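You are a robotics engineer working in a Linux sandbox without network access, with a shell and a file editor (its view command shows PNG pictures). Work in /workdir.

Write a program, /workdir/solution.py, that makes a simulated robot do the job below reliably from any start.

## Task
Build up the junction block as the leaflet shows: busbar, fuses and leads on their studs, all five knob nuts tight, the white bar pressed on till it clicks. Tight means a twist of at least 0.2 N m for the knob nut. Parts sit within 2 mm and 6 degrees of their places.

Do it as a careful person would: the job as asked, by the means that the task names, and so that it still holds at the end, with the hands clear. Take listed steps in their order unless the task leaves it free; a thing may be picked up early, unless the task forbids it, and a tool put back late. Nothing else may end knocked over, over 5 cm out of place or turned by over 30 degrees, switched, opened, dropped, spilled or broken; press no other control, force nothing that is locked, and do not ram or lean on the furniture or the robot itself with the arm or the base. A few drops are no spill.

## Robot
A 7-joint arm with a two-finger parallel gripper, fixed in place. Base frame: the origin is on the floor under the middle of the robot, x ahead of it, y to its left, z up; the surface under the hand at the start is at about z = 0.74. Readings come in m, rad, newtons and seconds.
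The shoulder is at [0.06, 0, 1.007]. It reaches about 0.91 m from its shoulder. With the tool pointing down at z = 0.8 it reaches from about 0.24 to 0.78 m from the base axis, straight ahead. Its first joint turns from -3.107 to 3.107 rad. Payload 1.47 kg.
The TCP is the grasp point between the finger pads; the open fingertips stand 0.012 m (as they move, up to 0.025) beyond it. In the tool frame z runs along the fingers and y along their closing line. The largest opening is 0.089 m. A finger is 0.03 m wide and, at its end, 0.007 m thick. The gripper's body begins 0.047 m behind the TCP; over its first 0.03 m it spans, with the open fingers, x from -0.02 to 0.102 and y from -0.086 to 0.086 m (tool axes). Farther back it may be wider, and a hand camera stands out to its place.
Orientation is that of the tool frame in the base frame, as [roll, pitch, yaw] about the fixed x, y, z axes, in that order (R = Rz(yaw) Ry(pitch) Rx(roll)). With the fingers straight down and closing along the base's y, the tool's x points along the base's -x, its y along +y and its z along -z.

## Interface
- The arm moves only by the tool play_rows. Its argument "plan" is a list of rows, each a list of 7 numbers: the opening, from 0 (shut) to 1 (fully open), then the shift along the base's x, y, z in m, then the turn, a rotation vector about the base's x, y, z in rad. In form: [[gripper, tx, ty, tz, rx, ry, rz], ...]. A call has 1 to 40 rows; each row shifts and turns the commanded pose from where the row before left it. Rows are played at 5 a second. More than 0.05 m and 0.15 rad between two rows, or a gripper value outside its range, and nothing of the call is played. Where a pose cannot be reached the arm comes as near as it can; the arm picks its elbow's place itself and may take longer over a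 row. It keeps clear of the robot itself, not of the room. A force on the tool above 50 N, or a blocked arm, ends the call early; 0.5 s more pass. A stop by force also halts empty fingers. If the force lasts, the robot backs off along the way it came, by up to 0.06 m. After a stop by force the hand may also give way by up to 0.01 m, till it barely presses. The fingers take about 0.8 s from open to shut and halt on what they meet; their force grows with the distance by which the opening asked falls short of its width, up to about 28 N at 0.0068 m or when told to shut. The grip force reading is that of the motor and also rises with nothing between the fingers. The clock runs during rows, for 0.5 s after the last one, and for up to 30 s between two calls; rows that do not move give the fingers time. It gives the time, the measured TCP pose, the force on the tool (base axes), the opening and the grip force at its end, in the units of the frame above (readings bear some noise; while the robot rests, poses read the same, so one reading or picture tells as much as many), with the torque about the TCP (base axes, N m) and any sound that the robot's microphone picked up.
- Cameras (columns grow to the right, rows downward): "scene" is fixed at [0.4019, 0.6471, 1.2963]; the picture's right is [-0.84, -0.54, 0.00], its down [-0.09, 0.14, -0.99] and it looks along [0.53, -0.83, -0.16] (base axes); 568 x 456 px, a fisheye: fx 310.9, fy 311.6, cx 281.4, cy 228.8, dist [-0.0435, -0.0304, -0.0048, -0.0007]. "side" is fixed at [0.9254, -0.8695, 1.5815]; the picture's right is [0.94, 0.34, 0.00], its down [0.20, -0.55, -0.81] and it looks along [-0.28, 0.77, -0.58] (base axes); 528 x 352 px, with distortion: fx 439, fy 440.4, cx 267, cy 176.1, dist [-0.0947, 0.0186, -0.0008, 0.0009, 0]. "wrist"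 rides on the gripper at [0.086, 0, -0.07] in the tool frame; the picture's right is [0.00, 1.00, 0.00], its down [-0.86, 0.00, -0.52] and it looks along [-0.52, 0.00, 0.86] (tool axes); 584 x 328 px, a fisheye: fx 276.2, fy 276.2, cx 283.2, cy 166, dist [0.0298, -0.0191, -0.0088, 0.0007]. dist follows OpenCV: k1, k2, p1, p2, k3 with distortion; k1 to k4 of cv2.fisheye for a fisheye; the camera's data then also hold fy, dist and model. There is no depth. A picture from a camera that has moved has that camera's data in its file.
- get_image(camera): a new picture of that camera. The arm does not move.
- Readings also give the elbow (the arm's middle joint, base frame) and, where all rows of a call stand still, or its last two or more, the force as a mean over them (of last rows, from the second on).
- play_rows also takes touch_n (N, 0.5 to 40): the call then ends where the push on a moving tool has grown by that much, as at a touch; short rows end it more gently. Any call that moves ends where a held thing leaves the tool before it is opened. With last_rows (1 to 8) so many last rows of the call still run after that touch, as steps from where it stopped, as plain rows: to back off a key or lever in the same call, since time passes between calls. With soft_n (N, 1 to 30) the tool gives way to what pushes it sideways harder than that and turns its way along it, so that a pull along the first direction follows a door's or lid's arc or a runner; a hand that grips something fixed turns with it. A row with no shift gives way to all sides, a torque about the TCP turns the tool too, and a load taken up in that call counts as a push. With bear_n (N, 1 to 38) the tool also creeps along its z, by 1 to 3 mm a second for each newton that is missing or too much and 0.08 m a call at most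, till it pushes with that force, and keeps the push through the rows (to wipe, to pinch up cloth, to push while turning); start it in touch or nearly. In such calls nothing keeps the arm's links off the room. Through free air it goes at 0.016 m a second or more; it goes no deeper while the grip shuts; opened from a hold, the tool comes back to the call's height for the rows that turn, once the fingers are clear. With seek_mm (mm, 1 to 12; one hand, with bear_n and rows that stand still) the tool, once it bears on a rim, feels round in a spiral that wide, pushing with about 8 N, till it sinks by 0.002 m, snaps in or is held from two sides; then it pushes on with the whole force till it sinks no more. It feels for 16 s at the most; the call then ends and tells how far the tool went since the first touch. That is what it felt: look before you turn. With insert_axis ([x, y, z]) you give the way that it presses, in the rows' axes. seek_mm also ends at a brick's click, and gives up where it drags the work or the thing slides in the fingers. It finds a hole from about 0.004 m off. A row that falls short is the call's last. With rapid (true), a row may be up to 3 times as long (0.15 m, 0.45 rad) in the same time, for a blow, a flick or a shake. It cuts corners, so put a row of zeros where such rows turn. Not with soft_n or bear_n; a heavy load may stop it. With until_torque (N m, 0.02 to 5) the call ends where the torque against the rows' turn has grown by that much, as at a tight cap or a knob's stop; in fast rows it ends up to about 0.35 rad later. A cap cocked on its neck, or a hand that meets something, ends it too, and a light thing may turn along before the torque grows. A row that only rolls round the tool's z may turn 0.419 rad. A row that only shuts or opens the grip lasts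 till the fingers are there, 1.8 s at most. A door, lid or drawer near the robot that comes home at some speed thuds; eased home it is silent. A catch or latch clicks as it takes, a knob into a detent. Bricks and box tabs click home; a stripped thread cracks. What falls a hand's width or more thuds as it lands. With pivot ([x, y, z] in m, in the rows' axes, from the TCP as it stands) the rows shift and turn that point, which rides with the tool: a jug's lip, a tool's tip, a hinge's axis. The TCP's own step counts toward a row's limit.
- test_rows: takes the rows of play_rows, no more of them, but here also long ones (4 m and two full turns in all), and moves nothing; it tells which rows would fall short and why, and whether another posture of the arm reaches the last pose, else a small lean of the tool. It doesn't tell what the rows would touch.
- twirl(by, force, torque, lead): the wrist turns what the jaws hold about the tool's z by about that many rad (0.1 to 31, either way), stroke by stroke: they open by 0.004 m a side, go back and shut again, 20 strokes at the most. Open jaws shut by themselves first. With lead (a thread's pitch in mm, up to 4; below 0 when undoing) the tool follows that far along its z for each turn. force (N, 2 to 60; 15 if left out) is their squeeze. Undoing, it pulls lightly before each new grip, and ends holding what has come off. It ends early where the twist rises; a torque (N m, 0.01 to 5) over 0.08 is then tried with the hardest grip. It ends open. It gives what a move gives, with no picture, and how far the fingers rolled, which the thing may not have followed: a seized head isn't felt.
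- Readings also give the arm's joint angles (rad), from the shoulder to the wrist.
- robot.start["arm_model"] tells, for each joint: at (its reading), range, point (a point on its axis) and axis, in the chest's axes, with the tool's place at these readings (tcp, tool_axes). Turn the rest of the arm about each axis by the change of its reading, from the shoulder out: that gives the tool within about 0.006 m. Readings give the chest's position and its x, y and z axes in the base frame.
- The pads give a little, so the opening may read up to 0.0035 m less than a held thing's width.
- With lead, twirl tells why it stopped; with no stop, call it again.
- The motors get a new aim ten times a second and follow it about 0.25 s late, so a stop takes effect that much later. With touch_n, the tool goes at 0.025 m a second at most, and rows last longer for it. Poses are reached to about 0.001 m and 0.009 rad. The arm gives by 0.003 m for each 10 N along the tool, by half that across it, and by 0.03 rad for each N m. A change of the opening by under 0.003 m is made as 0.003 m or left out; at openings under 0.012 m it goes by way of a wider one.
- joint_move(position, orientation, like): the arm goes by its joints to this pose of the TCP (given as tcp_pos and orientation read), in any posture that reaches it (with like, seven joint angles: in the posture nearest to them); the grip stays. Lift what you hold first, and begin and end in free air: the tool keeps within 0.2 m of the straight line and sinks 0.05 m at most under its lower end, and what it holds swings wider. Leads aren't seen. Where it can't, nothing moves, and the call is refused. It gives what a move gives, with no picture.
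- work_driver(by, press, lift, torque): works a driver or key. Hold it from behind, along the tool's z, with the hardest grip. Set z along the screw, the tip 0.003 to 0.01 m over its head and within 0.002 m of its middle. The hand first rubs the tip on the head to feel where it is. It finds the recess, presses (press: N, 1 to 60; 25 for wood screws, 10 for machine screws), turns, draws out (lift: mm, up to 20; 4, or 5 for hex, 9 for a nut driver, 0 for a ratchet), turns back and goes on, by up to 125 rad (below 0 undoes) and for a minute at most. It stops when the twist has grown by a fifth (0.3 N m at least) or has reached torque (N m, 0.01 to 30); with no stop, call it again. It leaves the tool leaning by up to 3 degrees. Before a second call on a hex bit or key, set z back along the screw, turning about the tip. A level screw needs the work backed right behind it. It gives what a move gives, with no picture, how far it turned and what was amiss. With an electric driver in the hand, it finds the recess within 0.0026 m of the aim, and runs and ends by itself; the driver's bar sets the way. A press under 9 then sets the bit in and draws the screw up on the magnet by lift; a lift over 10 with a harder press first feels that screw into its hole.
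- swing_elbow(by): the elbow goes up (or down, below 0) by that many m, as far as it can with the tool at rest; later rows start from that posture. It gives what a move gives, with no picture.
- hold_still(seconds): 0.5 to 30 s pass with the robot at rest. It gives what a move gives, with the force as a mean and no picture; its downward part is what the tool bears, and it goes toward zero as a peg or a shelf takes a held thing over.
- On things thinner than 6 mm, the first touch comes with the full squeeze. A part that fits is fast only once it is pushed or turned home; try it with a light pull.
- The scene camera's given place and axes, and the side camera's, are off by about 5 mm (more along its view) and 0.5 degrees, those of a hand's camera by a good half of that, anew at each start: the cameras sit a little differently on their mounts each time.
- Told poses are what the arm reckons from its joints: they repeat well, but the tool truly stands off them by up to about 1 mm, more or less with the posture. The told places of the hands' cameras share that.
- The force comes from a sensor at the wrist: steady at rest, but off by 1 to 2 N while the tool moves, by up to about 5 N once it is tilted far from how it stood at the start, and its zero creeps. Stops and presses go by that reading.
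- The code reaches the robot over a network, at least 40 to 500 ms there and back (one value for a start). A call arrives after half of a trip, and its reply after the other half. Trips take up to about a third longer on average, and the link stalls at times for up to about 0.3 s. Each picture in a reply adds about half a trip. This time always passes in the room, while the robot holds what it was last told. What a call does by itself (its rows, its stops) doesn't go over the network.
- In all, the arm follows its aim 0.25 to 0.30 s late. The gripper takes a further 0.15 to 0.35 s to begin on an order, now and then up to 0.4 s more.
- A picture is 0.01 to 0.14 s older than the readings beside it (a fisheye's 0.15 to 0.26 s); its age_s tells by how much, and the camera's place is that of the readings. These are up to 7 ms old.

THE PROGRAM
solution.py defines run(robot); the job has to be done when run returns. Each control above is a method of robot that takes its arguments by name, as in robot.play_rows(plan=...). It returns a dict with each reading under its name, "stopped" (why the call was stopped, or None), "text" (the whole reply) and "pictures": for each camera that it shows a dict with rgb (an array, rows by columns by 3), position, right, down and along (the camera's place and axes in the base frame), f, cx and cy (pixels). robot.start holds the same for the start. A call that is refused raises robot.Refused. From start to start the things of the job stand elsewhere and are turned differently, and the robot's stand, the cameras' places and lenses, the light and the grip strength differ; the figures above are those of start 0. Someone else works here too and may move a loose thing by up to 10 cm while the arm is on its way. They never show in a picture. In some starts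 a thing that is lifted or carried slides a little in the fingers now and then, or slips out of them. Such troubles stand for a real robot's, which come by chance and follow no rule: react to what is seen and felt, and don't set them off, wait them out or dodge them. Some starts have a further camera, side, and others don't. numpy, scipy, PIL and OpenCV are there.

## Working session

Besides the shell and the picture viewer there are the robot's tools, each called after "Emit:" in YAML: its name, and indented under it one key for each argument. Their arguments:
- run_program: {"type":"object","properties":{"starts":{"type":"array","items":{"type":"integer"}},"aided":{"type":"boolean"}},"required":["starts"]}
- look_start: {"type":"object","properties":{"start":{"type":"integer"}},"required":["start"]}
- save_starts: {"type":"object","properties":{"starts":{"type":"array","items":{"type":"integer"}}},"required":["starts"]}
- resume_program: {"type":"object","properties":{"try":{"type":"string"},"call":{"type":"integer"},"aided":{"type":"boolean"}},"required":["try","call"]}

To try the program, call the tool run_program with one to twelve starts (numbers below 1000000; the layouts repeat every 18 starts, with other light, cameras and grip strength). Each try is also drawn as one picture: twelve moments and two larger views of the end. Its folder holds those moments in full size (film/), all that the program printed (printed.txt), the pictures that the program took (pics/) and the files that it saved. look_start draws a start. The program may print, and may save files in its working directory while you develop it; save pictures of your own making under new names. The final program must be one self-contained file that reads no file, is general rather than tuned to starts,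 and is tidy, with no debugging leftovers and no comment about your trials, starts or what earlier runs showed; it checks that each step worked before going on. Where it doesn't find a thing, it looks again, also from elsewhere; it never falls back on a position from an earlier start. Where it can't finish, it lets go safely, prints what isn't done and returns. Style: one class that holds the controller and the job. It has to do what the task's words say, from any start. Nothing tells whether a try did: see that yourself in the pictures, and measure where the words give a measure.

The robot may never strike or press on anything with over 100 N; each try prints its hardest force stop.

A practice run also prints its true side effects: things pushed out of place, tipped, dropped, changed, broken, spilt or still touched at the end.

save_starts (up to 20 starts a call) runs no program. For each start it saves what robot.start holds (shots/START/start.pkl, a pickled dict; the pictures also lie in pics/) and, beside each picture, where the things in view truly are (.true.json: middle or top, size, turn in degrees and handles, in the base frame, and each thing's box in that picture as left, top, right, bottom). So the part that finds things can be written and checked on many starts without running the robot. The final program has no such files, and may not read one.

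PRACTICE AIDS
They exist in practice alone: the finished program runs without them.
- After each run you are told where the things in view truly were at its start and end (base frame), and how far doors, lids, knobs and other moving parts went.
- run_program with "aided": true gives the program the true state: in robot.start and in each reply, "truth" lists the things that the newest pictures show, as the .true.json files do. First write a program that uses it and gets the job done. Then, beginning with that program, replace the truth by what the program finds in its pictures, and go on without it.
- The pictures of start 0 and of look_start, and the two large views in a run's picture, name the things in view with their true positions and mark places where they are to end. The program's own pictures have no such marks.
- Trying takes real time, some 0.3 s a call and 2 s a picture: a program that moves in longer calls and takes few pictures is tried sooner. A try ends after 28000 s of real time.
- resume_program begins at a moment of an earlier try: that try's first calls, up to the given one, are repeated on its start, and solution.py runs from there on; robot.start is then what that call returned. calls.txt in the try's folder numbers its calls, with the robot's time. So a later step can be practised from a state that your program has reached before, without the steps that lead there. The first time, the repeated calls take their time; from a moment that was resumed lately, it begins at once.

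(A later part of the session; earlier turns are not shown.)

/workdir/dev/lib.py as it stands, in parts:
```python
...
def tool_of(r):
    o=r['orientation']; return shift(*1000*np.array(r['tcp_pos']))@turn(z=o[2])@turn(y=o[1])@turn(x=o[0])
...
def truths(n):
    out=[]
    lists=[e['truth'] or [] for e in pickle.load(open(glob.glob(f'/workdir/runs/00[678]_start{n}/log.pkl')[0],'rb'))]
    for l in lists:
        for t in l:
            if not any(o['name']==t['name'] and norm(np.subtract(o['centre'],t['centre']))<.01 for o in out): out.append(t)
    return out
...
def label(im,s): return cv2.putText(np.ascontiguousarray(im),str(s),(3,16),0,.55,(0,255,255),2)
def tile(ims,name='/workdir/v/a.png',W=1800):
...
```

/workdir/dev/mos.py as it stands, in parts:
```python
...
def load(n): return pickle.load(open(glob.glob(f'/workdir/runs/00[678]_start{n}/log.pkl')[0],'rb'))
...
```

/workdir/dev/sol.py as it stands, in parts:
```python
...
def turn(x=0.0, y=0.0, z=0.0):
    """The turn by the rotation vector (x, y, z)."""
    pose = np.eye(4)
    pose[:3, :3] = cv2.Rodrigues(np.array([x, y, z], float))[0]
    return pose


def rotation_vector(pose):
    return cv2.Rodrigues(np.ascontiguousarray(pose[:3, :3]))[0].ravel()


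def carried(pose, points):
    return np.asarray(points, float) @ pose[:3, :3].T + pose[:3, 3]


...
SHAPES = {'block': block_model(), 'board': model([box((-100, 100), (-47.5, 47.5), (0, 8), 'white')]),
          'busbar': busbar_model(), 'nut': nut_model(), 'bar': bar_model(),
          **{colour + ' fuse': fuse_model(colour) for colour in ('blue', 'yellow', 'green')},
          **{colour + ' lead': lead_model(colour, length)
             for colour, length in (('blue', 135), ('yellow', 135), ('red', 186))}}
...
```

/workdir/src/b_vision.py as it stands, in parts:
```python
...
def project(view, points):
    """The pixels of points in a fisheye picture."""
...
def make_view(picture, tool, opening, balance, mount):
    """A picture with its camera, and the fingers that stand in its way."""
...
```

View /workdir/runs/009_start6/film.png

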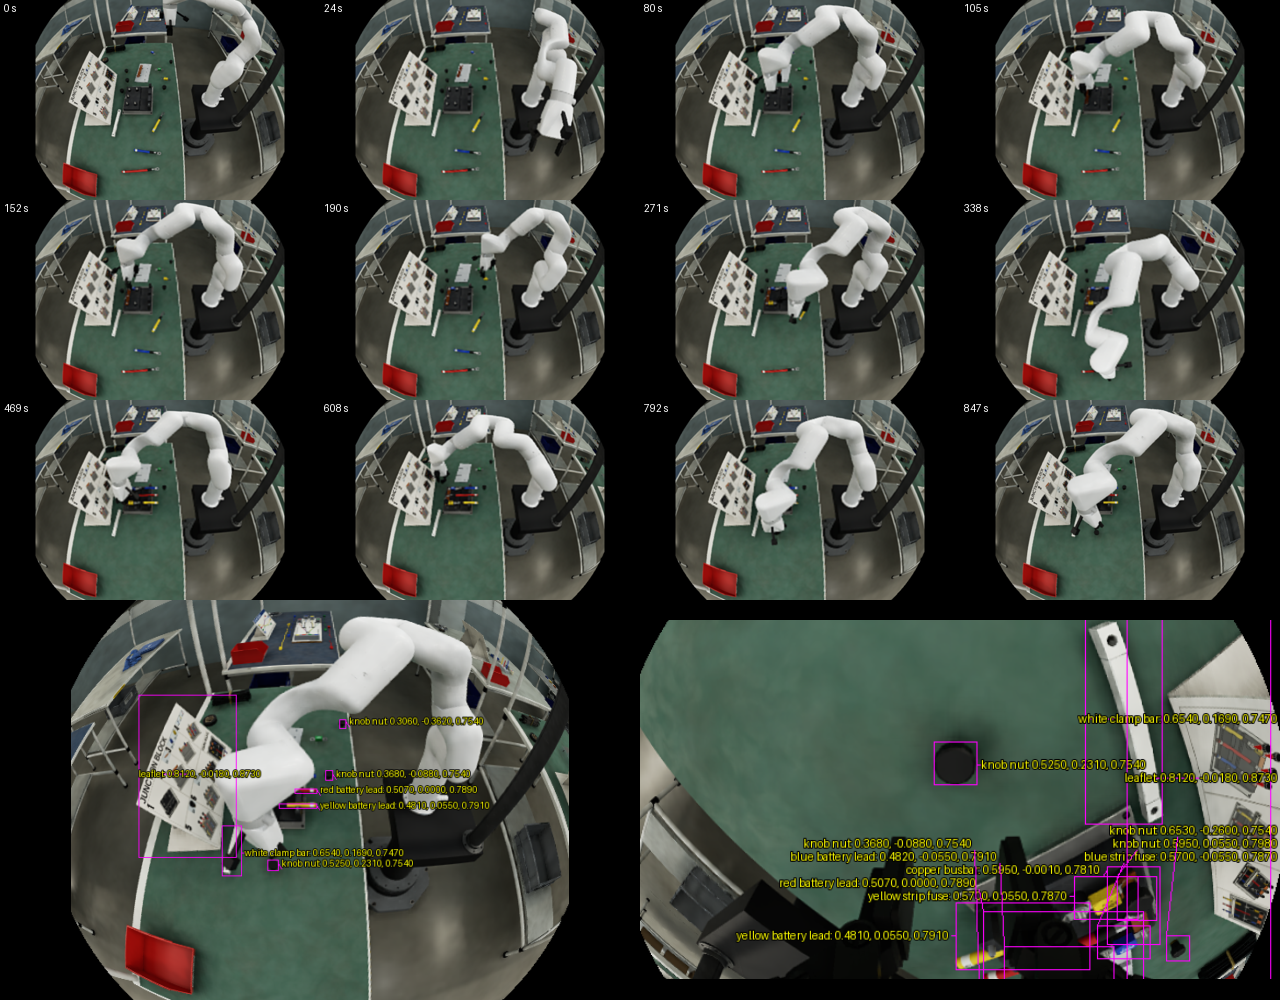

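```bash
cd /workdir && grep -v -E "inspect|slipped" runs/009_start9/trace.txt | cut -c1-170 | awk 'NR<=45' ; echo ...; grep -v -E "inspect|slipped|identify|hover|gripped" runs/009_start9/trace.txt | cut -c1-170 | awk 'NR>20' | head -120
```

```text
#44 t=96 identify busbar at [ 359.  -474.2  758.9] yaw 55 tilt 3.4 sup 0.67 right 0.85 news 0.74 [(0, 2.42), (3, 2.44), (0, 2.31), (2, 2.25), (0, 1.9), (0, 1.82), (0, 2.4
#47 t=101 hover [ 0.   -0.06  0.  ] sup 0.81 right 0.84 cost 0.3 state [ -1.01 560.58 780.25   1.97   0.     0.  ] q7 -2.117
#50 t=107 gripped short 0.0 F=[ 0.2 -0.   0.3] Tz=0.01 w=20.0 
#57 t=116 thread short 2.1 block [0.17 0.28] sup 0.44 off [ 0.3  -0.17  2.09] F=[ 0.  -0.1 -0.1] Tz=0.01 w=20.0
#60 t=119 seated busbar [0.3 -0.2 0.0 | [ 0.  -0.  -0.1]] sup 0.77 right 0.86
#66 t=127 identify blue fuse at [ 450.  -531.7  746.8] yaw 2 tilt 0.2 sup 0.66 right 0.83 news 0.80 [(0, 2.3), (0, 2.4), (0, 2.3), (0, 2.41), (0, 2.31), (0, 2.4), (0, 2.3
#69 t=132 hover [ 0.14  0.28 -0.  ] sup 0.63 right 0.78 cost 0.4 state [ -0.94 659.42 770.26   0.97   0.     0.  ] q7 -1.15
#72 t=138 gripped short 0.0 F=[0.2 0.1 0.4] Tz=0.00 w=18.8 
#79 t=147 thread short 1.6 block [ 0.23 -0.07] sup 0.44 off [ 0.22 -0.16  1.64] F=[0.  0.1 0.4] Tz=-0.01 w=18.8
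#82 t=151 seated blue fuse [-0.5 -0.0 -0.0 | [ 0.   0.  -0.2]] sup 0.62 right 0.88
#88 t=159 identify yellow fuse at [ 419.7 -125.7  746.8] yaw 58 tilt 0.6 sup 0.69 right 0.86 news 0.83 [(0, 2.42), (0, 2.47), (0, 2.41), (0, 2.46), (0, 2.41), (0, 2.46), 
#91 t=163 hover [-0.04 -0.08 -0.  ] sup 0.74 right 0.79 cost 0.2 state [ -0.34 381.06 770.3   -1.79   0.     0.  ] q7 1.778
#94 t=168 gripped short 0.0 F=[ 0.4 -0.1  0.1] Tz=0.00 w=18.8 
#101 t=178 thread short 1.4 block [-0.42  0.46] sup 0.46 off [-0.12  0.07  1.44] F=[ 0.2 -0.3  0.7] Tz=0.01 w=18.8
#104 t=182 seated yellow fuse [-0.5 0.8 0.0 | [ 0.   0.  -0.7]] sup 0.71 right 0.87
#110 t=194 identify blue lead at [770.3  77.  745.4] yaw 104 tilt 0.0 sup 0.52 right 0.86 news 0.79 [(0, 2.35), (1, 2.3), (0, 2.35), (1, 2.27), (0, 2.37), (1, 2.3), (0, 1
#113 t=198 hover [-0.06 -1.14 -0.  ] sup 0.61 right 0.86 cost 0.1 state [  0.13 712.28 765.9    1.67   0.     0.  ] q7 -1.623
#116 t=203 gripped short 0.0 F=[0.5 0.1 0.4] Tz=0.01 w=12.7 
#123 t=216 thread short 0.7 block [-0.45  0.01] sup 0.46 off [-0.01 -0.32  0.67] F=[0.2 0.  0.7] Tz=0.00 w=12.7
#126 t=219 seated blue lead [-0.7 -0.3 -0.0 | [ 0.   0.  -0.4]] sup 0.62 right 0.81
#132 t=228 identify yellow lead at [ 485.4 -138.2  745.4] yaw 37 tilt 0.0 sup 0.51 right 0.86 news 0.79 [(0, 2.36), (0, 2.35), (0, 2.2), (2, 2.23), (0, 2.21), (2, 2.11), 
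#135 t=233 hover [-0.64 -0.35 -0.  ] sup 0.64 right 0.82 cost 7.6 state [ -0.28 458.31 765.9    0.93   0.     0.  ] q7 -1.009
#138 t=239 gripped short 0.0 F=[0.2 0.2 0.3] Tz=0.01 w=12.7 
#145 t=250 thread short 3.2 block [0.07 0.34] sup 0.30 off [ 0.33 -0.78  3.26] F=[0.  0.1 0.3] Tz=0.01 w=12.7
#148 t=253 seated yellow lead [-1.6 -0.5 -0.0 | [-0.   0.   0.2]] sup 0.64 right 0.78
#154 t=262 identify red lead at [674.5 -59.  745.4] yaw -76 tilt 0.0 sup 0.51 right 0.84 news 0.79 [(0, 2.33), (0, 2.28), (0, 2.33), (8, 2.29), (0, 1.58), (6, 1.54), (0, 
#157 t=269 hover [-0.09  1.01 -0.  ] sup 0.64 right 0.75 cost 0.6 state [ -0.16 633.48 765.9   -1.17   0.     0.  ] q7 0.946
#160 t=275 gripped short 0.0 F=[0.2 0.2 0.4] Tz=0.01 w=12.7 
#167 t=284 thread short -1.0 block [0.04 0.34] sup 0.49 off [ 0.27  0.13 -0.09] F=[-0.2  0.5  1.8] Tz=-0.01 w=12.7
#170 t=288 seated red lead [-0.2 0.5 0.0 | [-0. -0.  0.]] sup 0.67 right 0.81
#176 t=296 identify nut at [ 560.8 -422.5  752.7] yaw 0 tilt 0.0 sup 0.29 right 0.98 news 0.95 [(0, 2.27), (0, 2.24), (89, 1.93), (89, 1.84), (90, 1.91), (93, 1.86), (70,
#179 t=301 hover [-0.64  0.6   0.  ] sup 0.26 right 0.97 cost 0.2 state [ -0.7  655.25 780.2    0.18   0.     0.  ] q7 -0.353
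#182 t=306 gripped short 0.0 F=[-0.2 -0.1  0.5] Tz=-0.01 w=27.2 
#190 t=322 down short 7.4 F=[ 0.1 -0.4  0.6] Tz=0.00 w=27.2 [ -0.1  589.46 780.     1.26  -0.     0.  ]
#198 t=333 identify nut at [646.3 -60.3 752.7] yaw -0 tilt 0.0 sup 0.40 right 0.91 news 0.82 [(0, 2.31), (0, 2.29), (89, 1.83), (89, 1.79), (90, 1.81), (89, 1.78), (89, 1
#201 t=336 hover [-0.04 -0.1   0.  ] sup 0.39 right 0.91 cost 0.0 state [ -0.1  589.36 780.2   -0.16   0.     0.  ] q7 0.051
#204 t=342 gripped short 0.0 F=[ 0.  0. -0.] Tz=-0.01 w=26.7 
#211 t=352 thread short 8.6 block [-0.11  0.3 ] sup 0.29 off [ 0.03 -0.3   8.63] F=[ 0.2 -0.6  0.5] Tz=0.00 w=26.7
#212 t=356 stroke 0 True [ 1.3   0.11 49.1 ] F=[-1.5  1.2  2.3] Tz=0.01 w=26.7  []
#217 t=367 stroke 1 True [ 0.2   0.01 46.  ] F=[ 2.6 -1.3  0.1] Tz=0.01 w=26.7  []
#222 t=377 stroke 2 True [-0.3  -0.09 45.4 ] F=[-0.5  0.8  2.4] Tz=-0.03 w=27.2  []
#227 t=388 stroke 3 True [ 0.1  -0.19 43.4 ] F=[-0.7  0.1  0.3] Tz=-0.01 w=26.5  []
#232 t=398 stroke 4 True [-0.   -0.39 42.7 ] F=[-0.8  1.5  3.1] Tz=-0.03 w=26.7  []
#237 t=409 stroke 5 True [-0.5  -0.29 42.  ] F=[-1.  -1.1  2.1] Tz=-0.03 w=27.2  []
#242 t=419 stroke 6 True [-0.1  -0.19 40.2 ] F=[-0.6  0.5  0.2] Tz=-0.03 w=26.5  []
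...
#242 t=419 stroke 6 True [-0.1  -0.19 40.2 ] F=[-0.6  0.5  0.2] Tz=-0.03 w=26.5  []
#247 t=429 !! play_rows stopped in row 11: the torque grew by the amount asked; the commanded pose is now the measured one [] [0.6367, -0.2755, 0.822] 0.026
#247 t=429 stroke 7 False [ 0.4   0.71 39.  ] F=[1.7 0.9 0.5] Tz=-0.10 w=26.0 stopped in row 11: the torque grew by the amount asked; the commanded  []
#248 t=442 !! twirl the twist at the wrist rose to the torque asked for [] [0.6368, -0.2756, 0.822] 0.0392
#248 t=442 twirl [ 0.5   0.61 39.  ] F=[-0.2 -0.3  0.2] Tz=0.00 w=39.2 the twist at the wrist rose to the torque asked for ['fingers rolled: 0.175', 'strokes: 2']
#250 t=443 seated nut [-0.8 1.5 0.0 | [ 0.   0.  -0.1]] sup 0.41 right 0.92
#267 t=468 down short 7.7 F=[-0.1 -0.4  0.9] Tz=0.00 w=26.5 [ -0.8  623.07 779.9    0.25  -0.     0.01]
#289 t=503 down short 7.7 F=[ 0.1 -0.7  0.7] Tz=0.00 w=26.5 [ -0.1  589.8  780.1    1.25  -0.     0.  ]
#308 t=530 down short 7.7 F=[-0.2 -0.4  0.6] Tz=0.01 w=26.7 [ -0.1  588.04 780.3    0.    -0.     0.01]
#330 t=568 down short 7.8 F=[-0.3 -0.3  0.8] Tz=0.01 w=26.0 [ -0.1  589.41 780.2    1.25  -0.01   0.  ]
#349 t=595 down short 7.9 F=[ 0.  -0.4  0.9] Tz=0.01 w=26.7 [ -0.1  588.13 779.8   -0.    -0.     0.01]
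#368 t=623 down short 7.9 F=[-0.6 -0.6  0.3] Tz=0.00 w=26.5 [ -0.1  589.09 779.9   -0.5    0.01   0.02]
#387 t=651 down short 7.7 F=[ 0.  -0.3  0.4] Tz=0.01 w=26.7 [ -0.1  588.74 780.2   -0.75   0.01   0.01]
#408 t=685 thread short 8.0 block [0.41 0.54] sup 0.36 off [ 0.29 -0.61  7.99] F=[ 2.2 -2.2 -0.2] Tz=0.00 w=26.7
#409 t=689 stroke 0 True [ 0.92 -0.34 48.5 ] F=[ 2.1 -1.8  1.3] Tz=0.03 w=26.7  []
#414 t=699 stroke 1 True [ 0.02 -0.44 46.5 ] F=[-1.   0.2  2.8] Tz=-0.02 w=27.2  []
#419 t=710 stroke 2 True [ 0.02 -0.34 45.4 ] F=[-0.1 -0.2  0.5] Tz=0.02 w=26.7  []
#424 t=721 stroke 3 True [-0.08 -0.44 44.3 ] F=[-1.  -0.8  3.1] Tz=0.04 w=26.7  []
#429 t=731 stroke 4 True [-0.18 -0.34 42.9 ] F=[-0.7 -1.8  0.7] Tz=0.01 w=27.2  []
#434 t=742 stroke 5 True [ 0.12 -0.34 42.  ] F=[ 0.3 -1.3  0.5] Tz=-0.02 w=26.5  []
#439 t=752 stroke 6 True [ 0.42 -0.44 41.  ] F=[0.2 0.1 3.2] Tz=-0.01 w=26.7  []
#440 t=786 !! twirl the twist at the wrist rose to the torque asked for [] [0.5979, -0.3155, 0.8254] 0.0405
#440 t=786 twirl [ 0.72 -0.64 41.1 ] F=[ 0.2 -0.8  0.4] Tz=0.01 w=40.5 the twist at the wrist rose to the torque asked for ['fingers rolled: 3.875', 'strokes: 4']
#442 t=788 seated nut [-0.6 0.2 -0.0 | [ 0. -0. -0.]] sup 0.54 right 0.87
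#461 t=823 thread short 9.2 block [ 0.26 -0.32] sup 0.37 off [0.5  0.6  9.16] F=[-0.7  0.   0.6] Tz=0.01 w=26.7
#462 t=826 stroke 0 True [ 0.65 -0.38 49.1 ] F=[-1.2  0.8  3.1] Tz=0.04 w=26.5  []
#467 t=837 stroke 1 True [ 1.55 -0.18 46.7 ] F=[ 3.1 -0.5  1.1] Tz=0.03 w=26.7  []
#472 t=848 stroke 2 True [ 1.85 -0.38 44.6 ] F=[ 2.9 -1.2 -0.1] Tz=0.04 w=27.2  []
#477 t=859 stroke 3 True [ 1.25 -0.08 44.  ] F=[ 3.2 -0.4  0.3] Tz=-0.01 w=26.5  []
#482 t=869 stroke 4 True [ 1.35 -0.28 42.9 ] F=[ 1.8  0.5 -0.1] Tz=0.02 w=27.2  []
#487 t=880 stroke 5 True [ 1.15 -0.18 41.8 ] F=[ 2.8 -0.1  1.2] Tz=0.04 w=26.7  []
#492 t=890 stroke 6 True [ 0.95 -0.18 40.8 ] F=[ 2.6 -0.1  1.3] Tz=0.04 w=26.5  []
#497 t=901 !! play_rows stopped in row 11: the torque grew by the amount asked; the commanded pose is now the measured one [] [0.5591, -0.353, 0.8221] 0.0265
#497 t=901 stroke 7 False [ 1.05  0.52 39.1 ] F=[ 1.2  0.5 -0.1] Tz=-0.07 w=26.5 stopped in row 11: the torque grew by the amount asked; the commanded  []
#498 t=913 !! twirl the twist at the wrist rose to the torque asked for [] [0.5596, -0.3529, 0.822] 0.0392
#498 t=913 twirl [ 1.55  0.62 39.  ] F=[-0.5 -1.   0.2] Tz=0.02 w=39.2 the twist at the wrist rose to the torque asked for ['fingers rolled: 0.175', 'strokes: 2']
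#500 t=915 seated nut [0.3 1.0 0.0 | [ 0.   0.  -0.3]] sup 0.29 right 0.94
#517 t=940 down short 8.3 F=[-0.8 -0.1  0.4] Tz=0.02 w=26.7 [ -1.43 518.13 780.4   -0.    -0.     0.02]
#539 t=980 down short 7.1 F=[-0.9 -1.2  0.4] Tz=0.01 w=27.2 [ -0.1  589.61 779.9    1.25  -0.01   0.  ]
#558 t=1007 down short 7.9 F=[-0.7 -1.3  0.6] Tz=0.02 w=26.7 [ -0.1  588.15 780.2   -0.     0.     0.01]
#577 t=1034 down short 8.1 F=[-0.8 -1.3  0.6] Tz=0.02 w=27.2 [ -0.1  588.77 779.9   -0.5    0.01   0.01]
#596 t=1063 down short 7.9 F=[-0.5 -1.8  0.3] Tz=0.01 w=27.2 [ -0.1  589.16 780.5   -0.75   0.     0.  ]
#615 t=1092 down short 8.1 F=[-1.1 -1.4  0.7] Tz=0.01 w=26.7 [ -0.1  588.81 779.9   -0.75   0.01   0.01]
#634 t=1121 down short 8.0 F=[-0.8 -0.8  1.2] Tz=0.00 w=26.7 [ -0.1  589.14 780.4   -0.75   0.01   0.01]
#653 t=1150 down short 7.6 F=[-0.9 -1.2  0.9] Tz=0.01 w=26.5 [ -0.1  589.41 780.7   -0.75   0.     0.  ]
#675 t=1189 down short 7.3 F=[-0.9 -1.   0.8] Tz=0.01 w=26.7 [ -0.1  588.98 780.6    1.25  -0.     0.  ]
#697 t=1224 down short 7.5 F=[-0.6 -1.3  0.9] Tz=0.01 w=27.2 [ -0.1  589.65 779.9    1.25  -0.01   0.  ]
#718 t=1254 thread short 9.0 block [0.22 0.27] sup 0.54 off [ 0.06 -0.89  8.96] F=[-1.  -1.3  0.9] Tz=0.01 w=26.7
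#719 t=1258 stroke 0 True [ 1.04 -0.17 49.3 ] F=[ 0.9 -1.7  3.6] Tz=0.04 w=26.7  []
#724 t=1269 stroke 1 True [-0.46 -0.67 46.5 ] F=[-1.9 -2.1  0.4] Tz=0.03 w=26.5  []
#729 t=1279 stroke 2 True [-0.56 -0.87 45.4 ] F=[-1.9 -2.1  0.3] Tz=-0.01 w=27.2  []
#734 t=1290 stroke 3 True [-0.46 -0.87 44.5 ] F=[-1.2 -2.5  3.1] Tz=0.04 w=26.7  []
#739 t=1301 stroke 4 True [ 0.04 -0.57 42.8 ] F=[ 1.9 -3.   0.7] Tz=0.04 w=26.7  []
#744 t=1311 stroke 5 True [-0.66 -0.67 41.9 ] F=[-3.  -1.2  2.8] Tz=0.02 w=27.2  []
#749 t=1322 stroke 6 True [-0.36 -0.57 40.7 ] F=[-1.3 -2.7  0.9] Tz=-0.01 w=26.5  []
#754 t=1332 !! play_rows stopped in row 11: the torque grew by the amount asked; the commanded pose is now the measured one [] [0.6006, -0.2407, 0.8247] 0.026
#754 t=1332 stroke 7 False [ 0.14 -0.77 39.3 ] F=[ 1.1 -0.1  0.6] Tz=-0.11 w=26.0 stopped in row 11: the torque grew by the amount asked; the commanded  []
#755 t=1344 !! twirl the twist at the wrist rose to the torque asked for [] [0.6005, -0.2407, 0.8247] 0.0392
#755 t=1344 twirl [ 0.04 -0.77 39.3 ] F=[-0.5 -0.4  0.5] Tz=0.01 w=39.2 the twist at the wrist rose to the torque asked for ['fingers rolled: 0.017', 'strokes: 2']
#757 t=1346 seated nut [-0.9 1.3 0.0 | [ 0. -0.  0.]] sup 0.35 right 0.94
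#776 t=1378 thread short 9.8 block [ 0.52 -0.61] sup 0.40 off [ 0.18 -0.06  9.76] F=[-0.6 -0.5  1.1] Tz=0.03 w=26.5
#781 t=1387 down short 7.2 F=[-0.6 -1.   1.2] Tz=0.02 w=26.5 [ -0.1  589.2  779.9    1.    -0.01   0.01]
#800 t=1414 down short 8.1 F=[-0.3 -0.9  1.3] Tz=0.02 w=27.2 [ -0.1  588.51 780.5   -0.    -0.     0.01]
#821 t=1446 thread short 9.9 block [ 0.55 -0.35] sup 0.47 off [0.03 0.25 9.95] F=[-0.3 -0.7  1.1] Tz=0.03 w=27.2
#825 t=1450 thread short 9.9 block [0.01 0.26] sup 0.39 off [0.16 0.23 9.9 ] F=[-0.1 -0.7  1.5] Tz=0.02 w=27.2
#829 t=1454 thread short 10.1 block [ 0.37 -0.01] sup 0.39 off [-0.72  0.8  10.1 ] F=[-1.5 -0.3  1.1] Tz=0.01 w=26.7
#833 t=1459 thread short 10.3 block [0.42 0.27] sup 0.38 off [ 0.23 -0.29 10.25] F=[-0.5 -0.8  1. ] Tz=0.04 w=26.7
#837 t=1463 thread short 10.9 block [ 0.62 -0.43] sup 0.46 off [-0.97  0.09 10.86] F=[-3.4  0.7  2.4] Tz=0.02 w=26.7
#842 t=1472 down short 7.7 F=[-0.5 -0.9  1.8] Tz=0.02 w=26.7 [ -0.1  589.9  782.     1.25  -0.03   0.01]
#861 t=1499 down short 7.6 F=[-0.7 -1.3  1.8] Tz=0.01 w=27.2 [ -0.1  587.87 780.5   -0.     0.     0.02]
#883 t=1536 down short 8.4 F=[-0.7 -1.3  1.7] Tz=0.02 w=26.7 [ -0.1  589.06 780.7    1.26  -0.01   0.  ]
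#902 t=1563 down short 8.1 F=[-0.6 -1.   1.8] Tz=0.02 w=27.2 [ -0.1  588.46 780.    -0.     0.     0.02]
#924 t=1599 down short 8.0 F=[-0.6 -1.3  2. ] Tz=0.02 w=26.7 [ -0.1  589.31 780.5    1.26  -0.02   0.  ]
#943 t=1628 down short 7.7 F=[-0.8 -0.6  2. ] Tz=0.02 w=27.2 [ -0.1  587.73 780.2   -0.     0.     0.  ]
#962 t=1656 down short 7.9 F=[-0.8 -0.8  2.2] Tz=0.02 w=26.7 [ -0.1  588.45 780.5    0.5   -0.     0.01]
#981 t=1685 down short 7.9 F=[-1.1 -0.7  1.6] Tz=0.02 w=27.2 [ -0.1  589.01 780.2    0.75  -0.01   0.  ]
#1002 t=1714 thread short 8.8 block [0.42 0.14] sup 0.42 off [ 0.16 -0.76  8.83] F=[-1.4 -1.3  1.3] Tz=0.00 w=26.7
#1003 t=1717 stroke 0 True [ 0.29 -0.76 49.2 ] F=[-2.3 -3.2  3.3] Tz=0.01 w=26.7  []
#1008 t=1728 stroke 1 True [-0.71 -0.96 47.8 ] F=[-1.5 -4.1  2. ] Tz=0.03 w=27.2  []
#1013 t=1739 stroke 2 True [-0.71 -0.96 45.8 ] F=[-1.2 -4.6  1.1] Tz=0.03 w=26.5  []
#1018 t=1749 stroke 3 True [-0.51 -1.06 45.  ] F=[-1.2 -5.   1.1] Tz=0.04 w=26.7  []
#1023 t=1760 stroke 4 True [-0.41 -1.06 44.  ] F=[-1.6 -4.7  2.1] Tz=0.04 w=27.2  []
#1028 t=1770 stroke 5 True [-1.01 -0.86 42.4 ] F=[-3.2 -2.7  0.8] Tz=0.04 w=26.5  []
#1033 t=1781 stroke 6 True [-0.41 -0.96 41.4 ] F=[-2.3 -3.5  1.6] Tz=0.04 w=27.2  []
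#1038 t=1792 !! play_rows stopped in row 11: the torque grew by the amount asked; the commanded pose is now the measured one [] [0.5229, -0.3177, 0.8257] 0.0272
#1038 t=1792 stroke 7 False [ 0.69 -0.46 40.3 ] F=[-0.2  1.7  2.4] Tz=-0.11 w=27.2 stopped in row 11: the torque grew by the amount asked; the commanded  []
#1039 t=1804 !! twirl the twist at the wrist rose to the torque asked for [] [0.5231, -0.3176, 0.8258] 0.0407
#1039 t=1804 twirl [ 0.89 -0.36 40.4 ] F=[-0.7 -1.3  1.5] Tz=0.02 w=40.7 the twist at the wrist rose to the torque asked for ['fingers rolled: 0.017', 'strokes: 2']
#1041 t=1806 seated nut [0.2 0.9 0.0 | [0. 0. 0.]] sup 0.31 right 0.97
#1060 t=1835 thread short 1.4 block [ 0.86 -0.07] sup 0.48 off [-0.5  -0.09  1.45] F=[-1.  -1.2  2.6] Tz=0.02 w=16.0
#1061 t=1838 press 22 [ 0.81 -0.98 29.1 ] F=[-8.8  3.  19.5] Tz=-0.02 w=16.0  []
#1062 t=1840 !! play_rows  ['heard: snap'] [0.5021, -0.2194, 0.826] 0.016
#1062 t=1840 press 30 [ 0.51 -1.28 28.1 ] F=[-13.5   5.6  28.6] Tz=0.01 w=16.0  ['heard: snap']
#1064 PRINT bar: a move ended early (None)
#1079 t=1868 !! play_rows  ['heard: pop'] [0.5011, -0.2188, 0.8612] 0.016
#1085 t=1874 thread short 1.8 block [ 0.34 -0.48] sup 0.43 off [-0.11 -0.12  1.81] F=[-0.8 -1.1  2.7] Tz=0.02 w=16.0
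#1086 t=1877 press 22 [ 1.01 -0.68 29.3 ] F=[-7.4  2.4 19.6] Tz=0.14 w=16.0  []
#1087 t=1879 !! play_rows  ['heard: snap'] [0.5021, -0.219, 0.8263] 0.016
#1087 t=1879 press 30 [ 0.51 -0.88 28.4 ] F=[-13.    4.   28.8] Tz=0.13 w=16.0  ['heard: snap']
#1089 PRINT bar: a move ended early (None)
#1104 t=1908 !! play_rows  ['heard: pop'] [0.5009, -0.2185, 0.8613] 0.016
#1110 t=1914 thread short 2.0 block [ 0.49 -0.64] sup 0.41 off [-0.12  0.32  1.98] F=[-0.9 -0.4  2.3] Tz=0.03 w=16.0
#1111 t=1916 !! play_rows  ['heard: snap'] [0.5021, -0.2193, 0.8262] 0.016
#1111 t=1916 press 22 [ 0.51 -1.18 28.3 ] F=[-8.8  3.6 19.1] Tz=0.11 w=16.0  ['heard: snap']
#1113 PRINT bar: a move ended early (None)
#1128 t=1945 !! play_rows  ['heard: pop'] [0.5009, -0.219, 0.8615] 0.016
#1134 t=1951 thread short 2.3 block [ 0.55 -0.67] sup 0.45 off [0.02 0.02 2.3 ] F=[-1.2 -0.8  2.2] Tz=0.07 w=16.0
#1135 t=1953 press 22 [ 0.91 -1.08 29.5 ] F=[-8.5  3.3 19.4] Tz=0.19 w=16.0  []
#1136 t=1956 !! play_rows  ['heard: snap'] [0.502, -0.2193, 0.8265] 0.016
#1136 t=1956 press 30 [ 0.41 -1.18 28.6 ] F=[-12.7   5.4  28.5] Tz=0.16 w=16.0  ['heard: snap']
#1138 PRINT bar: a move ended early (None)
#1153 t=1984 !! play_rows  ['heard: pop'] [0.5013, -0.2186, 0.8615] 0.016
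#1159 t=1990 thread short 1.5 block [ 0.48 -0.55] sup 0.43 off [-0.36 -0.06  1.5 ] F=[-1.6 -1.2  2.2] Tz=0.05 w=16.0
#1160 t=1993 press 22 [ 0.51 -1.28 28.8 ] F=[-8.8  2.7 19.3] Tz=0.19 w=16.0  []
#1161 t=1995 !! play_rows  ['heard: snap'] [0.5016, -0.2196, 0.8258] 0.016
#1161 t=1995 press 30 [ 0.01 -1.48 27.9 ] F=[-13.1   4.8  28.6] Tz=0.19 w=16.0  ['heard: snap']
#1163 PRINT bar: a move ended early (None)
#1178 t=2024 !! play_rows  ['heard: pop'] [0.5019, -0.2187, 0.8617] 0.016
#1184 t=2030 thread short 2.1 block [ 0.56 -0.52] sup 0.47 off [ 0.03 -0.38  2.12] F=[-1.2 -0.8  1.7] Tz=0.01 w=16.0
#1185 t=2032 press 22 [ 1.11 -1.18 29.2 ] F=[-9.   3.3 19.5] Tz=0.02 w=16.0  []
```

```bash
cd /workdir && cat >> dev/lib.py <<'EOF'
def load_run(path):
    path=glob.glob(f'/workdir/runs/{path}')[0]
    return pickle.load(open(path+'/log.pkl','rb'))
def run_view(R,i,mount=None):
    """view of call number i (1-based as in trace)"""
    log=R['log']; assert log[i-1][0]=='get_image',log[i-1][0]
    st=next((e[2] for e in log[:i-1][::-1] if 'tcp_pos' in e[2]),R['start'])
    v=make_view(log[i-1][2]['pictures']['wrist'],tool_of(st),st['grip_width']*1e3,R['balance'],R['mount'] if mount is None else mount)
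    v.tool=tool_of(st); v.width=st['grip_width']*1e3
    return v
def p6(T): return f'[{T[0,3]:.2f} {T[1,3]:.2f} {T[2,3]:.2f} | {np.degrees(rotation_vector(T)).round(2)}]'
EOF
cat > dev/aim.py <<'EOF'
from lib import *
R=load_run(sys.argv[1]); a,b=int(sys.argv[2]),int(sys.argv[3])
aim=tool_of(R['start'])
for i,(name,k,r) in enumerate(R['log'],1):
    if 'tcp_pos' not in r: continue
    T=tool_of(r)
    if name=='play_rows':
        for row in k['plan']:
            p=aim[:3,3]+1000*np.array(row[1:4]); aim=turn(*row[4:])@aim; aim[:3,3]=p
    if a<=i<=b:
        print(i,name,{x:y for x,y in k.items() if x!='plan'},len(k.get('plan',[])),'meas',T[:3,3].round(1),'meas-aim',(T-aim)[:3,3].round(2),(rotation_vector(T@inv(aim))*1000).round(1),'F',np.round(r['ft_force'],1),(r['stopped'] or '')[:130])
    if r['stopped'] or name!='play_rows': aim=T
EOF
cd dev && python aim.py 009_start6 28 66; python aim.py 009_start9 1058 1070;  python aim.py 009_start9 209 219; python - <<'EOF'
from lib import *
R=load_run('009_start9')
for i in (1060,1061,1062,1063): print(R['log'][i-1][2]['text'],'\n---')
print([t for t in truths(24) if 'nut' in t['name']][0])
EOF
```

```text
29 play_rows {} 26 meas [544.  -26.3 889.9] meas-aim [ 0.01 -0.05  0.97] [-0.4 -2.2  2.1] F [0.  0.2 0.2] 
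32 play_rows {} 9 meas [528.4 -18.8 889.6] meas-aim [-0.15  0.09  0.84] [-2.3 -4.4  5.9] F [ 0.4  0.1 -0.4] 
35 play_rows {} 22 meas [550.3  -1.1 830.7] meas-aim [ 0.06 -0.13  0.79] [-1.4  0.3 -2. ] F [0.3 0.2 0.2] 
36 play_rows {'touch_n': 3} 12 meas [549.4  -0.8 794.6] meas-aim [-0.84  0.17  7.73] [-1.4  0.3 -2. ] F [-0.1  0.3  0.8] stopped in row 11: the force on the tool changed by as much as was asked; the commanded pose now lies on the row's line, as far al
37 play_rows {'bear_n': 3} 5 meas [550.5  -0.8 794.7] meas-aim [1.1 0.  0.1] [ 2. -0.  0.] F [-0.8  0.4  3. ] 
38 play_rows {} 5 meas [549.9  -0.4 838.6] meas-aim [ 0.5  0.4 -1. ] [-0. -2.  0.] F [0.4 0.  0.1] 
40 play_rows {} 10 meas [ 551.8 -255.8  839.3] meas-aim [ 0.85 -0.3  -0.69] [ 2.3 -0.1  3. ] F [-0.1 -0.1  0.1] 
43 play_rows {} 15 meas [ 549.4 -248.   838.9] meas-aim [ 0.55  0.69 -1.33] [-0.3  4.6  3.7] F [-0.1  0.3 -0.1] 
46 play_rows {} 6 meas [ 544.3 -252.   814.5] meas-aim [-0.12  0.84 -1.2 ] [-4.6  2.8 -0.2] F [0.1 0.3 0.4] 
48 play_rows {} 1 meas [ 545.8 -252.6  809.4] meas-aim [ 0.77  0.91 -1.51] [-6.   1.7  1.4] F [0.  0.5 0. ] 
49 play_rows {'touch_n': 4} 9 meas [ 545.1 -253.2  779.4] meas-aim [ 0.07  0.31 -1.51] [-5.8  2.7  1.4] F [0.1 0.1 0.2] 
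50 play_rows {} 2 meas [ 545.2 -253.3  779.6] meas-aim [ 0.17  0.21 -1.31] [-5.8  2.7  1.4] F [0.1 0.1 0.2] 
51 play_rows {} 5 meas [ 545.  -252.7  815.1] meas-aim [-0.03  0.81 -0.81] [-5.8  2.7  1.4] F [ 0.   0.2 -1. ] 
54 play_rows {} 26 meas [594.5  -0.3 820.9] meas-aim [ 0.23  0.95 -1.58] [ 2.2 -2.   3.2] F [-0.1  0.  -0.7] 
56 play_rows {} 1 meas [595.6  -1.  820.9] meas-aim [ 0.25  0.86 -1.05] [ 3.5 -0.1  0.3] F [ 0.2  0.1 -0.7] 
57 play_rows {'touch_n': 4} 7 meas [595.6  -0.4 809.3] meas-aim [0.25 1.46 7.35] [ 3.5 -0.1  0.3] F [ 0.   0.7 -1. ] stopped in row 5: the force on the tool changed by as much as was asked; the commanded pose now lies on the row's line, as far alo
58 play_rows {} 3 meas [595.2  -1.1 822.7] meas-aim [-0.4  -0.7  -0.29] [0. 0. 0.] F [ 0.1 -0.1 -0.8] 
60 play_rows {} 1 meas [595.5  -1.4 821.6] meas-aim [-0.18 -1.12  0.24] [-4.6 -0.8  2. ] F [ 0.1  0.1 -1.1] 
61 play_rows {'touch_n': 4} 7 meas [595.7  -0.7 804.2] meas-aim [ 0.02 -0.42  2.84] [-4.6 -0.8  2. ] F [0.  0.5 0.2] stopped in row 7: the force on the tool changed by as much as was asked; the commanded pose now lies on the row's line, as far alo
62 play_rows {} 2 meas [595.7  -0.7 804.2] meas-aim [0. 0. 0.] [0. 0. 0.] F [ 0.4  0.3 -0.2] 
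63 play_rows {} 5 meas [595.9  -1.  844. ] meas-aim [ 0.2 -0.3 -0.2] [0. 0. 0.] F [ 0.2  0.5 -0.2] 
66 play_rows {} 18 meas [ 463.2 -511.8  816.3] meas-aim [-0.15 -0.31 -0.21] [1.2 1.8 0.3] F [0.  0.2 0. ] 
1059 play_rows {} 1 meas [ 503.2 -219.3  840.2] meas-aim [ 0.47 -0.66 -0.69] [ 0.8 -1.5  1.9] F [-0.9 -1.1  1.2] 
1060 play_rows {'touch_n': 4} 7 meas [ 502.3 -218.9  827.2] meas-aim [-0.43 -0.26  2.31] [-4.2  3.4 -0.1] F [-1.  -1.2  2.6] stopped in row 7: the force on the tool changed by as much as was asked; the commanded pose now lies on the row's line, as far alo
1061 play_rows {'bear_n': 22} 8 meas [ 502.4 -219.1  827. ] meas-aim [ 0.1 -0.2 -0.2] [-0.  0. -2.] F [-9.4  3.3 20.8] 
1062 play_rows {'bear_n': 30} 8 meas [ 502.1 -219.4  826. ] meas-aim [-0.2 -0.5 -1.2] [ 2.8  0.  -2. ] F [-14.    5.7  29.4] 
1063 play_rows {} 2 meas [ 502.  -219.3  825.9] meas-aim [-0.3 -0.4 -1.3] [ 2.8  0.  -0. ] F [-1.2 -1.1  1.7] 
1064 play_rows {} 5 meas [ 503.2 -219.7  852.2] meas-aim [  0.9  -0.8 -15. ] [ 2.8  0.  -0. ] F [-1.2 -1.4  1.4] 
1065 play_rows {} 2 meas [ 503.2 -219.6  852.1] meas-aim [  0.9  -0.7 -15.1] [ 2.8  0.  -0. ] F [-1.2 -1.4  1.4] 
1066 play_rows {} 5 meas [ 502.6 -219.1  892.8] meas-aim [  0.3  -0.2 -14.4] [ 2.8  0.  -0. ] F [-1.1 -1.1  1.5] 
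1068 play_rows {} 4 meas [ 508.  -211.1  894.6] meas-aim [  0.61  -0.11 -14.45] [ 2.2 -4.8 -2.2] F [-1.5 -1.3  1.5] 
210 play_rows {} 1 meas [ 637.  -276.7  837.5] meas-aim [-0.53  0.32  0.23] [-5.9 -1.6 -6.3] F [ 0.  -0.1  0. ] 
211 play_rows {'touch_n': 4} 6 meas [ 637.2 -277.1  833. ] meas-aim [-0.33 -0.08  9.73] [-5.9 -1.6 -6.3] F [ 0.2 -0.6  0.5] stopped in row 4: the force on the tool changed by as much as was asked; the commanded pose now lies on the row's line, as far alo
212 play_rows {'until_torque': 0.15, 'bear_n': 4} 12 meas [ 637.6 -276.1  832.1] meas-aim [0.4  0.99 0.07] [-3.1  4.7 -4. ] F [-1.5  1.2  2.3] 
213 play_rows {} 2 meas [ 637.5 -276.8  830. ] meas-aim [ 0.3   0.29 -2.03] [-2.2  5.  -6. ] F [ 0.  -0.2  0.4] 
214 play_rows {} 1 meas [ 636.6 -275.5  830. ] meas-aim [ 0.31  0.8  -2.03] [-2.2  5.  -4. ] F [-0.2 -0.5  0.1] 
215 play_rows {} 12 meas [ 636.5 -276.4  829.5] meas-aim [ 0.21 -0.1  -2.53] [5.2 3.  4. ] F [-0.3 -0.7  0.4] 
216 play_rows {} 2 meas [ 636.7 -276.4  829.5] meas-aim [ 0.41 -0.1  -2.53] [ 6.3  1.1 -0. ] F [ 1.2 -0.1  0.4] 
217 play_rows {'until_torque': 0.15} 12 meas [ 636.5 -276.2  829. ] meas-aim [ 0.21  0.09 -2.05] [-4.2 -5.2 -6. ] F [ 2.6 -1.3  0.1] 
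218 play_rows {} 2 meas [ 636.  -276.   828.9] meas-aim [-0.29  0.29 -2.15] [-1.9  7.2 -2. ] F [ 0.1 -0.6  0.1] 
219 play_rows {} 1 meas [ 636.  -276.   828.9] meas-aim [-0.29  0.3  -2.15] [-1.9  7.2 -2. ] F [-0.1 -0.4  0. ] 
t: 1835.3
tcp_pos: [0.5023, -0.2189, 0.8272]
orientation: [-3.14, 0.002, 0.787]
ft_force: [-1.0, -1.2, 2.6]
ft_torque: [0.13, -0.1, 0.02]
grip_width: 0.016
grasp_force: 28.1
joint angles: [0.033, 0.314, -0.51, 2.122, 0.22, 0.757, -1.405]
elbow: [0.1949, -0.0211, 1.272]
joints allow a turn about the tool's z of: [5.061, -1.745]
chest position: [0.0002, -0.0, 1.0072]
chest axes: [[1.0, 0.0, 0.0], [0.0, 1.0, 0.0], [0.0, 0.0, 1.0]]
stopped in row 7: the force on the tool changed by as much as was asked; the commanded pose now lies on the row's line, as far along as the tool got 
---
t: 1837.7
tcp_pos: [0.5024, -0.2191, 0.827]
orientation: [-3.14, 0.002, 0.785]
ft_force: [-9.4, 3.3, 20.8]
mean force: [-8.8, 2.99, 19.51]
ft_torque: [0.22, 0.13, -0.02]
grip_width: 0.016
grasp_force: 28.0
joint angles: [0.03, 0.318, -0.508, 2.119, 0.222, 0.757, -1.405]
elbow: [0.196, -0.0209, 1.2709]
joints allow a turn about the tool's z of: [5.061, -1.745]
chest position: [-0.0003, 0.0002, 1.0072]
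chest axes: [[1.0, 0.0, 0.0005], [0.0, 1.0, -0.0003], [-0.0005, 0.0003, 1.0]] 
---
t: 1840.0
tcp_pos: [0.5021, -0.2194, 0.826]
orientation: [-3.138, 0.0, 0.785]
ft_force: [-14.0, 5.7, 29.4]
mean force: [-13.54, 5.61, 28.6]
ft_torque: [0.27, 0.25, 0.01]
grip_width: 0.016
grasp_force: 27.6
joint angles: [0.028, 0.319, -0.504, 2.119, 0.225, 0.757, -1.408]
elbow: [0.1958, -0.022, 1.2709]
joints allow a turn about the tool's z of: [5.061, -1.745]
chest position: [-0.0006, 0.0004, 1.0069]
chest axes: [[1.0, 0.0, 0.0008], [0.0, 1.0, -0.0004], [-0.0008, 0.0004, 1.0]]
heard: snap 
---
t: 1842.2
tcp_pos: [0.502, -0.2193, 0.8259]
orientation: [-3.138, 0.0, 0.787]
ft_force: [-1.2, -1.1, 1.7]
mean force: [-1.2, -1.04, 1.86]
ft_torque: [0.16, -0.16, 0.01]
grip_width: 0.0239
grasp_force: 0.0
joint angles: [0.026, 0.314, -0.504, 2.124, 0.222, 0.756, -1.405]
elbow: [0.195, -0.0219, 1.2711]
joints allow a turn about the tool's z of: [5.061, -1.745]
chest position: [-0.0001, -0.0002, 1.0069]
chest axes: [[1.0, 0.0, 0.0], [0.0, 1.0, 0.0], [0.0, 0.0, 1.0]] 
---
{'name': 'knob nut', 'centre': [0.63, -0.16, 0.754], 'size': [0.027, 0.027, 0.028], 'yaw': -132.0, 'tilt': 0, 'foot_top_z': [0.74, 0.767]}
```

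```bash
cd /workdir/dev && cat > t8.py <<'EOF'
from lib import *
R=load_run('009_start6')
ims=[]
for n,tag,name,pose in R['trace']:
    if tag=='inspect' and n in (55,81,161,233,256,290,452,433):
        v=run_view(R,n)
        t=Record(shape=SHAPES[name],pose=pose)
        uv=project(v,carried(v.tool,(0,0,22)))
        x0,y0=int(uv[0]-60),int(uv[1]-110)
        im=(255*(v.image[:,:,::-1].clip(0,255)/255.)**.6).astype(np.uint8)[max(y0,0):y0+150,x0:x0+120]
        ims.append(label(cv2.resize(im,None,fx=3.6,fy=3.6,interpolation=cv2.INTER_CUBIC)[::-1,::-1],f'{n} {name}'))
tile(ims)
EOF
python t8.py
```

```text
(no output)
```

View /workdir/v/a.png

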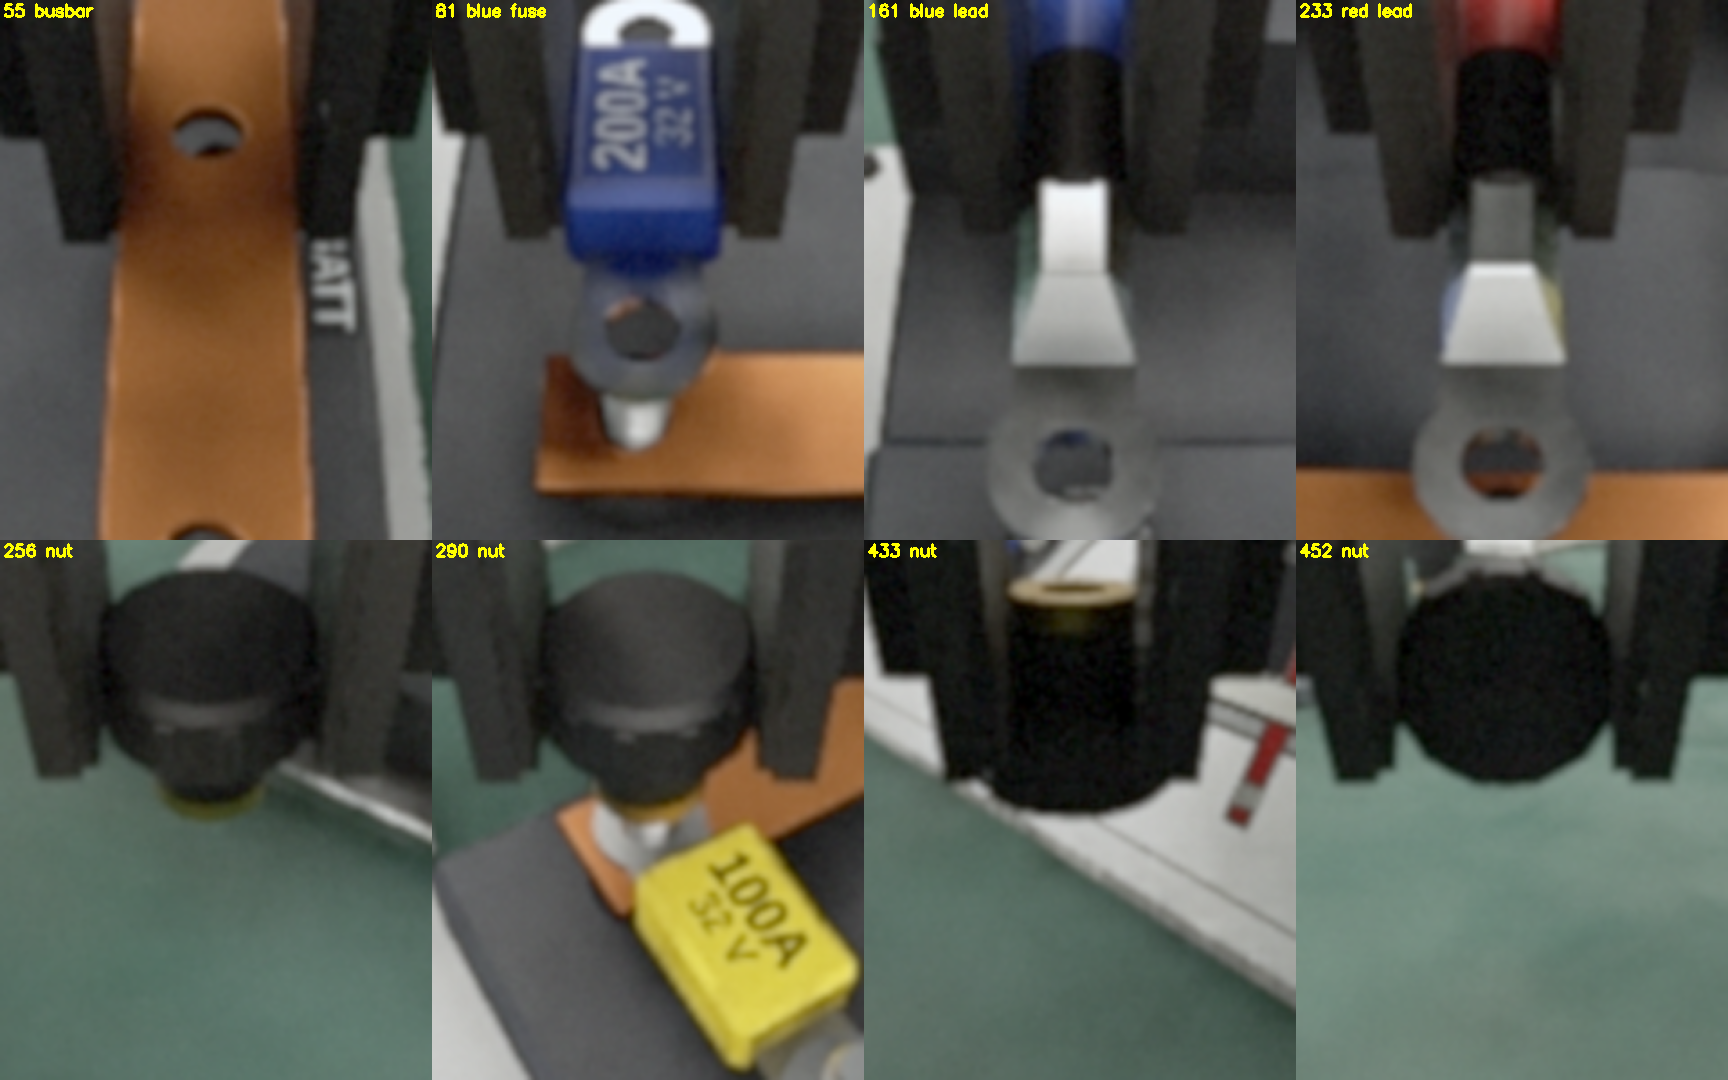

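```bash
cd /workdir && cat > solution.py <<'EOF'
import pickle
def run(robot):
    log=[]
    def step(dx,dy,dz):
        r=robot.play_rows(plan=[[1,dx/1000,dy/1000,dz/1000,0,0,0]])
        p=robot.get_image(camera='wrist')
        log.append(((dx,dy,dz),r,p))
    step(0,0,0)
    for _ in range(7): step(.3,0,0)
    for _ in range(5): step(-.3,0,0)
    for _ in range(6): step(0,.3,0)
    for _ in range(8): step(0,0,-1.5)
    r=robot.play_rows(plan=[[1,0.04,0,0.02,0,0,0]]*12)
    print(r['text'])
    pickle.dump(log,open('exp.pkl','wb'))
EOF
sed -n 28,36p runs/009_start6/calls.txt | cut -c1-150
```

```text
28 46.8 s test_rows
29 52.6 s play_rows
30 52.7 s get_image
31 52.9 s test_rows
32 55.4 s play_rows
33 55.5 s get_image
34 56.4 s test_rows
35 61.4 s play_rows
36 64.2 s play_rows
```

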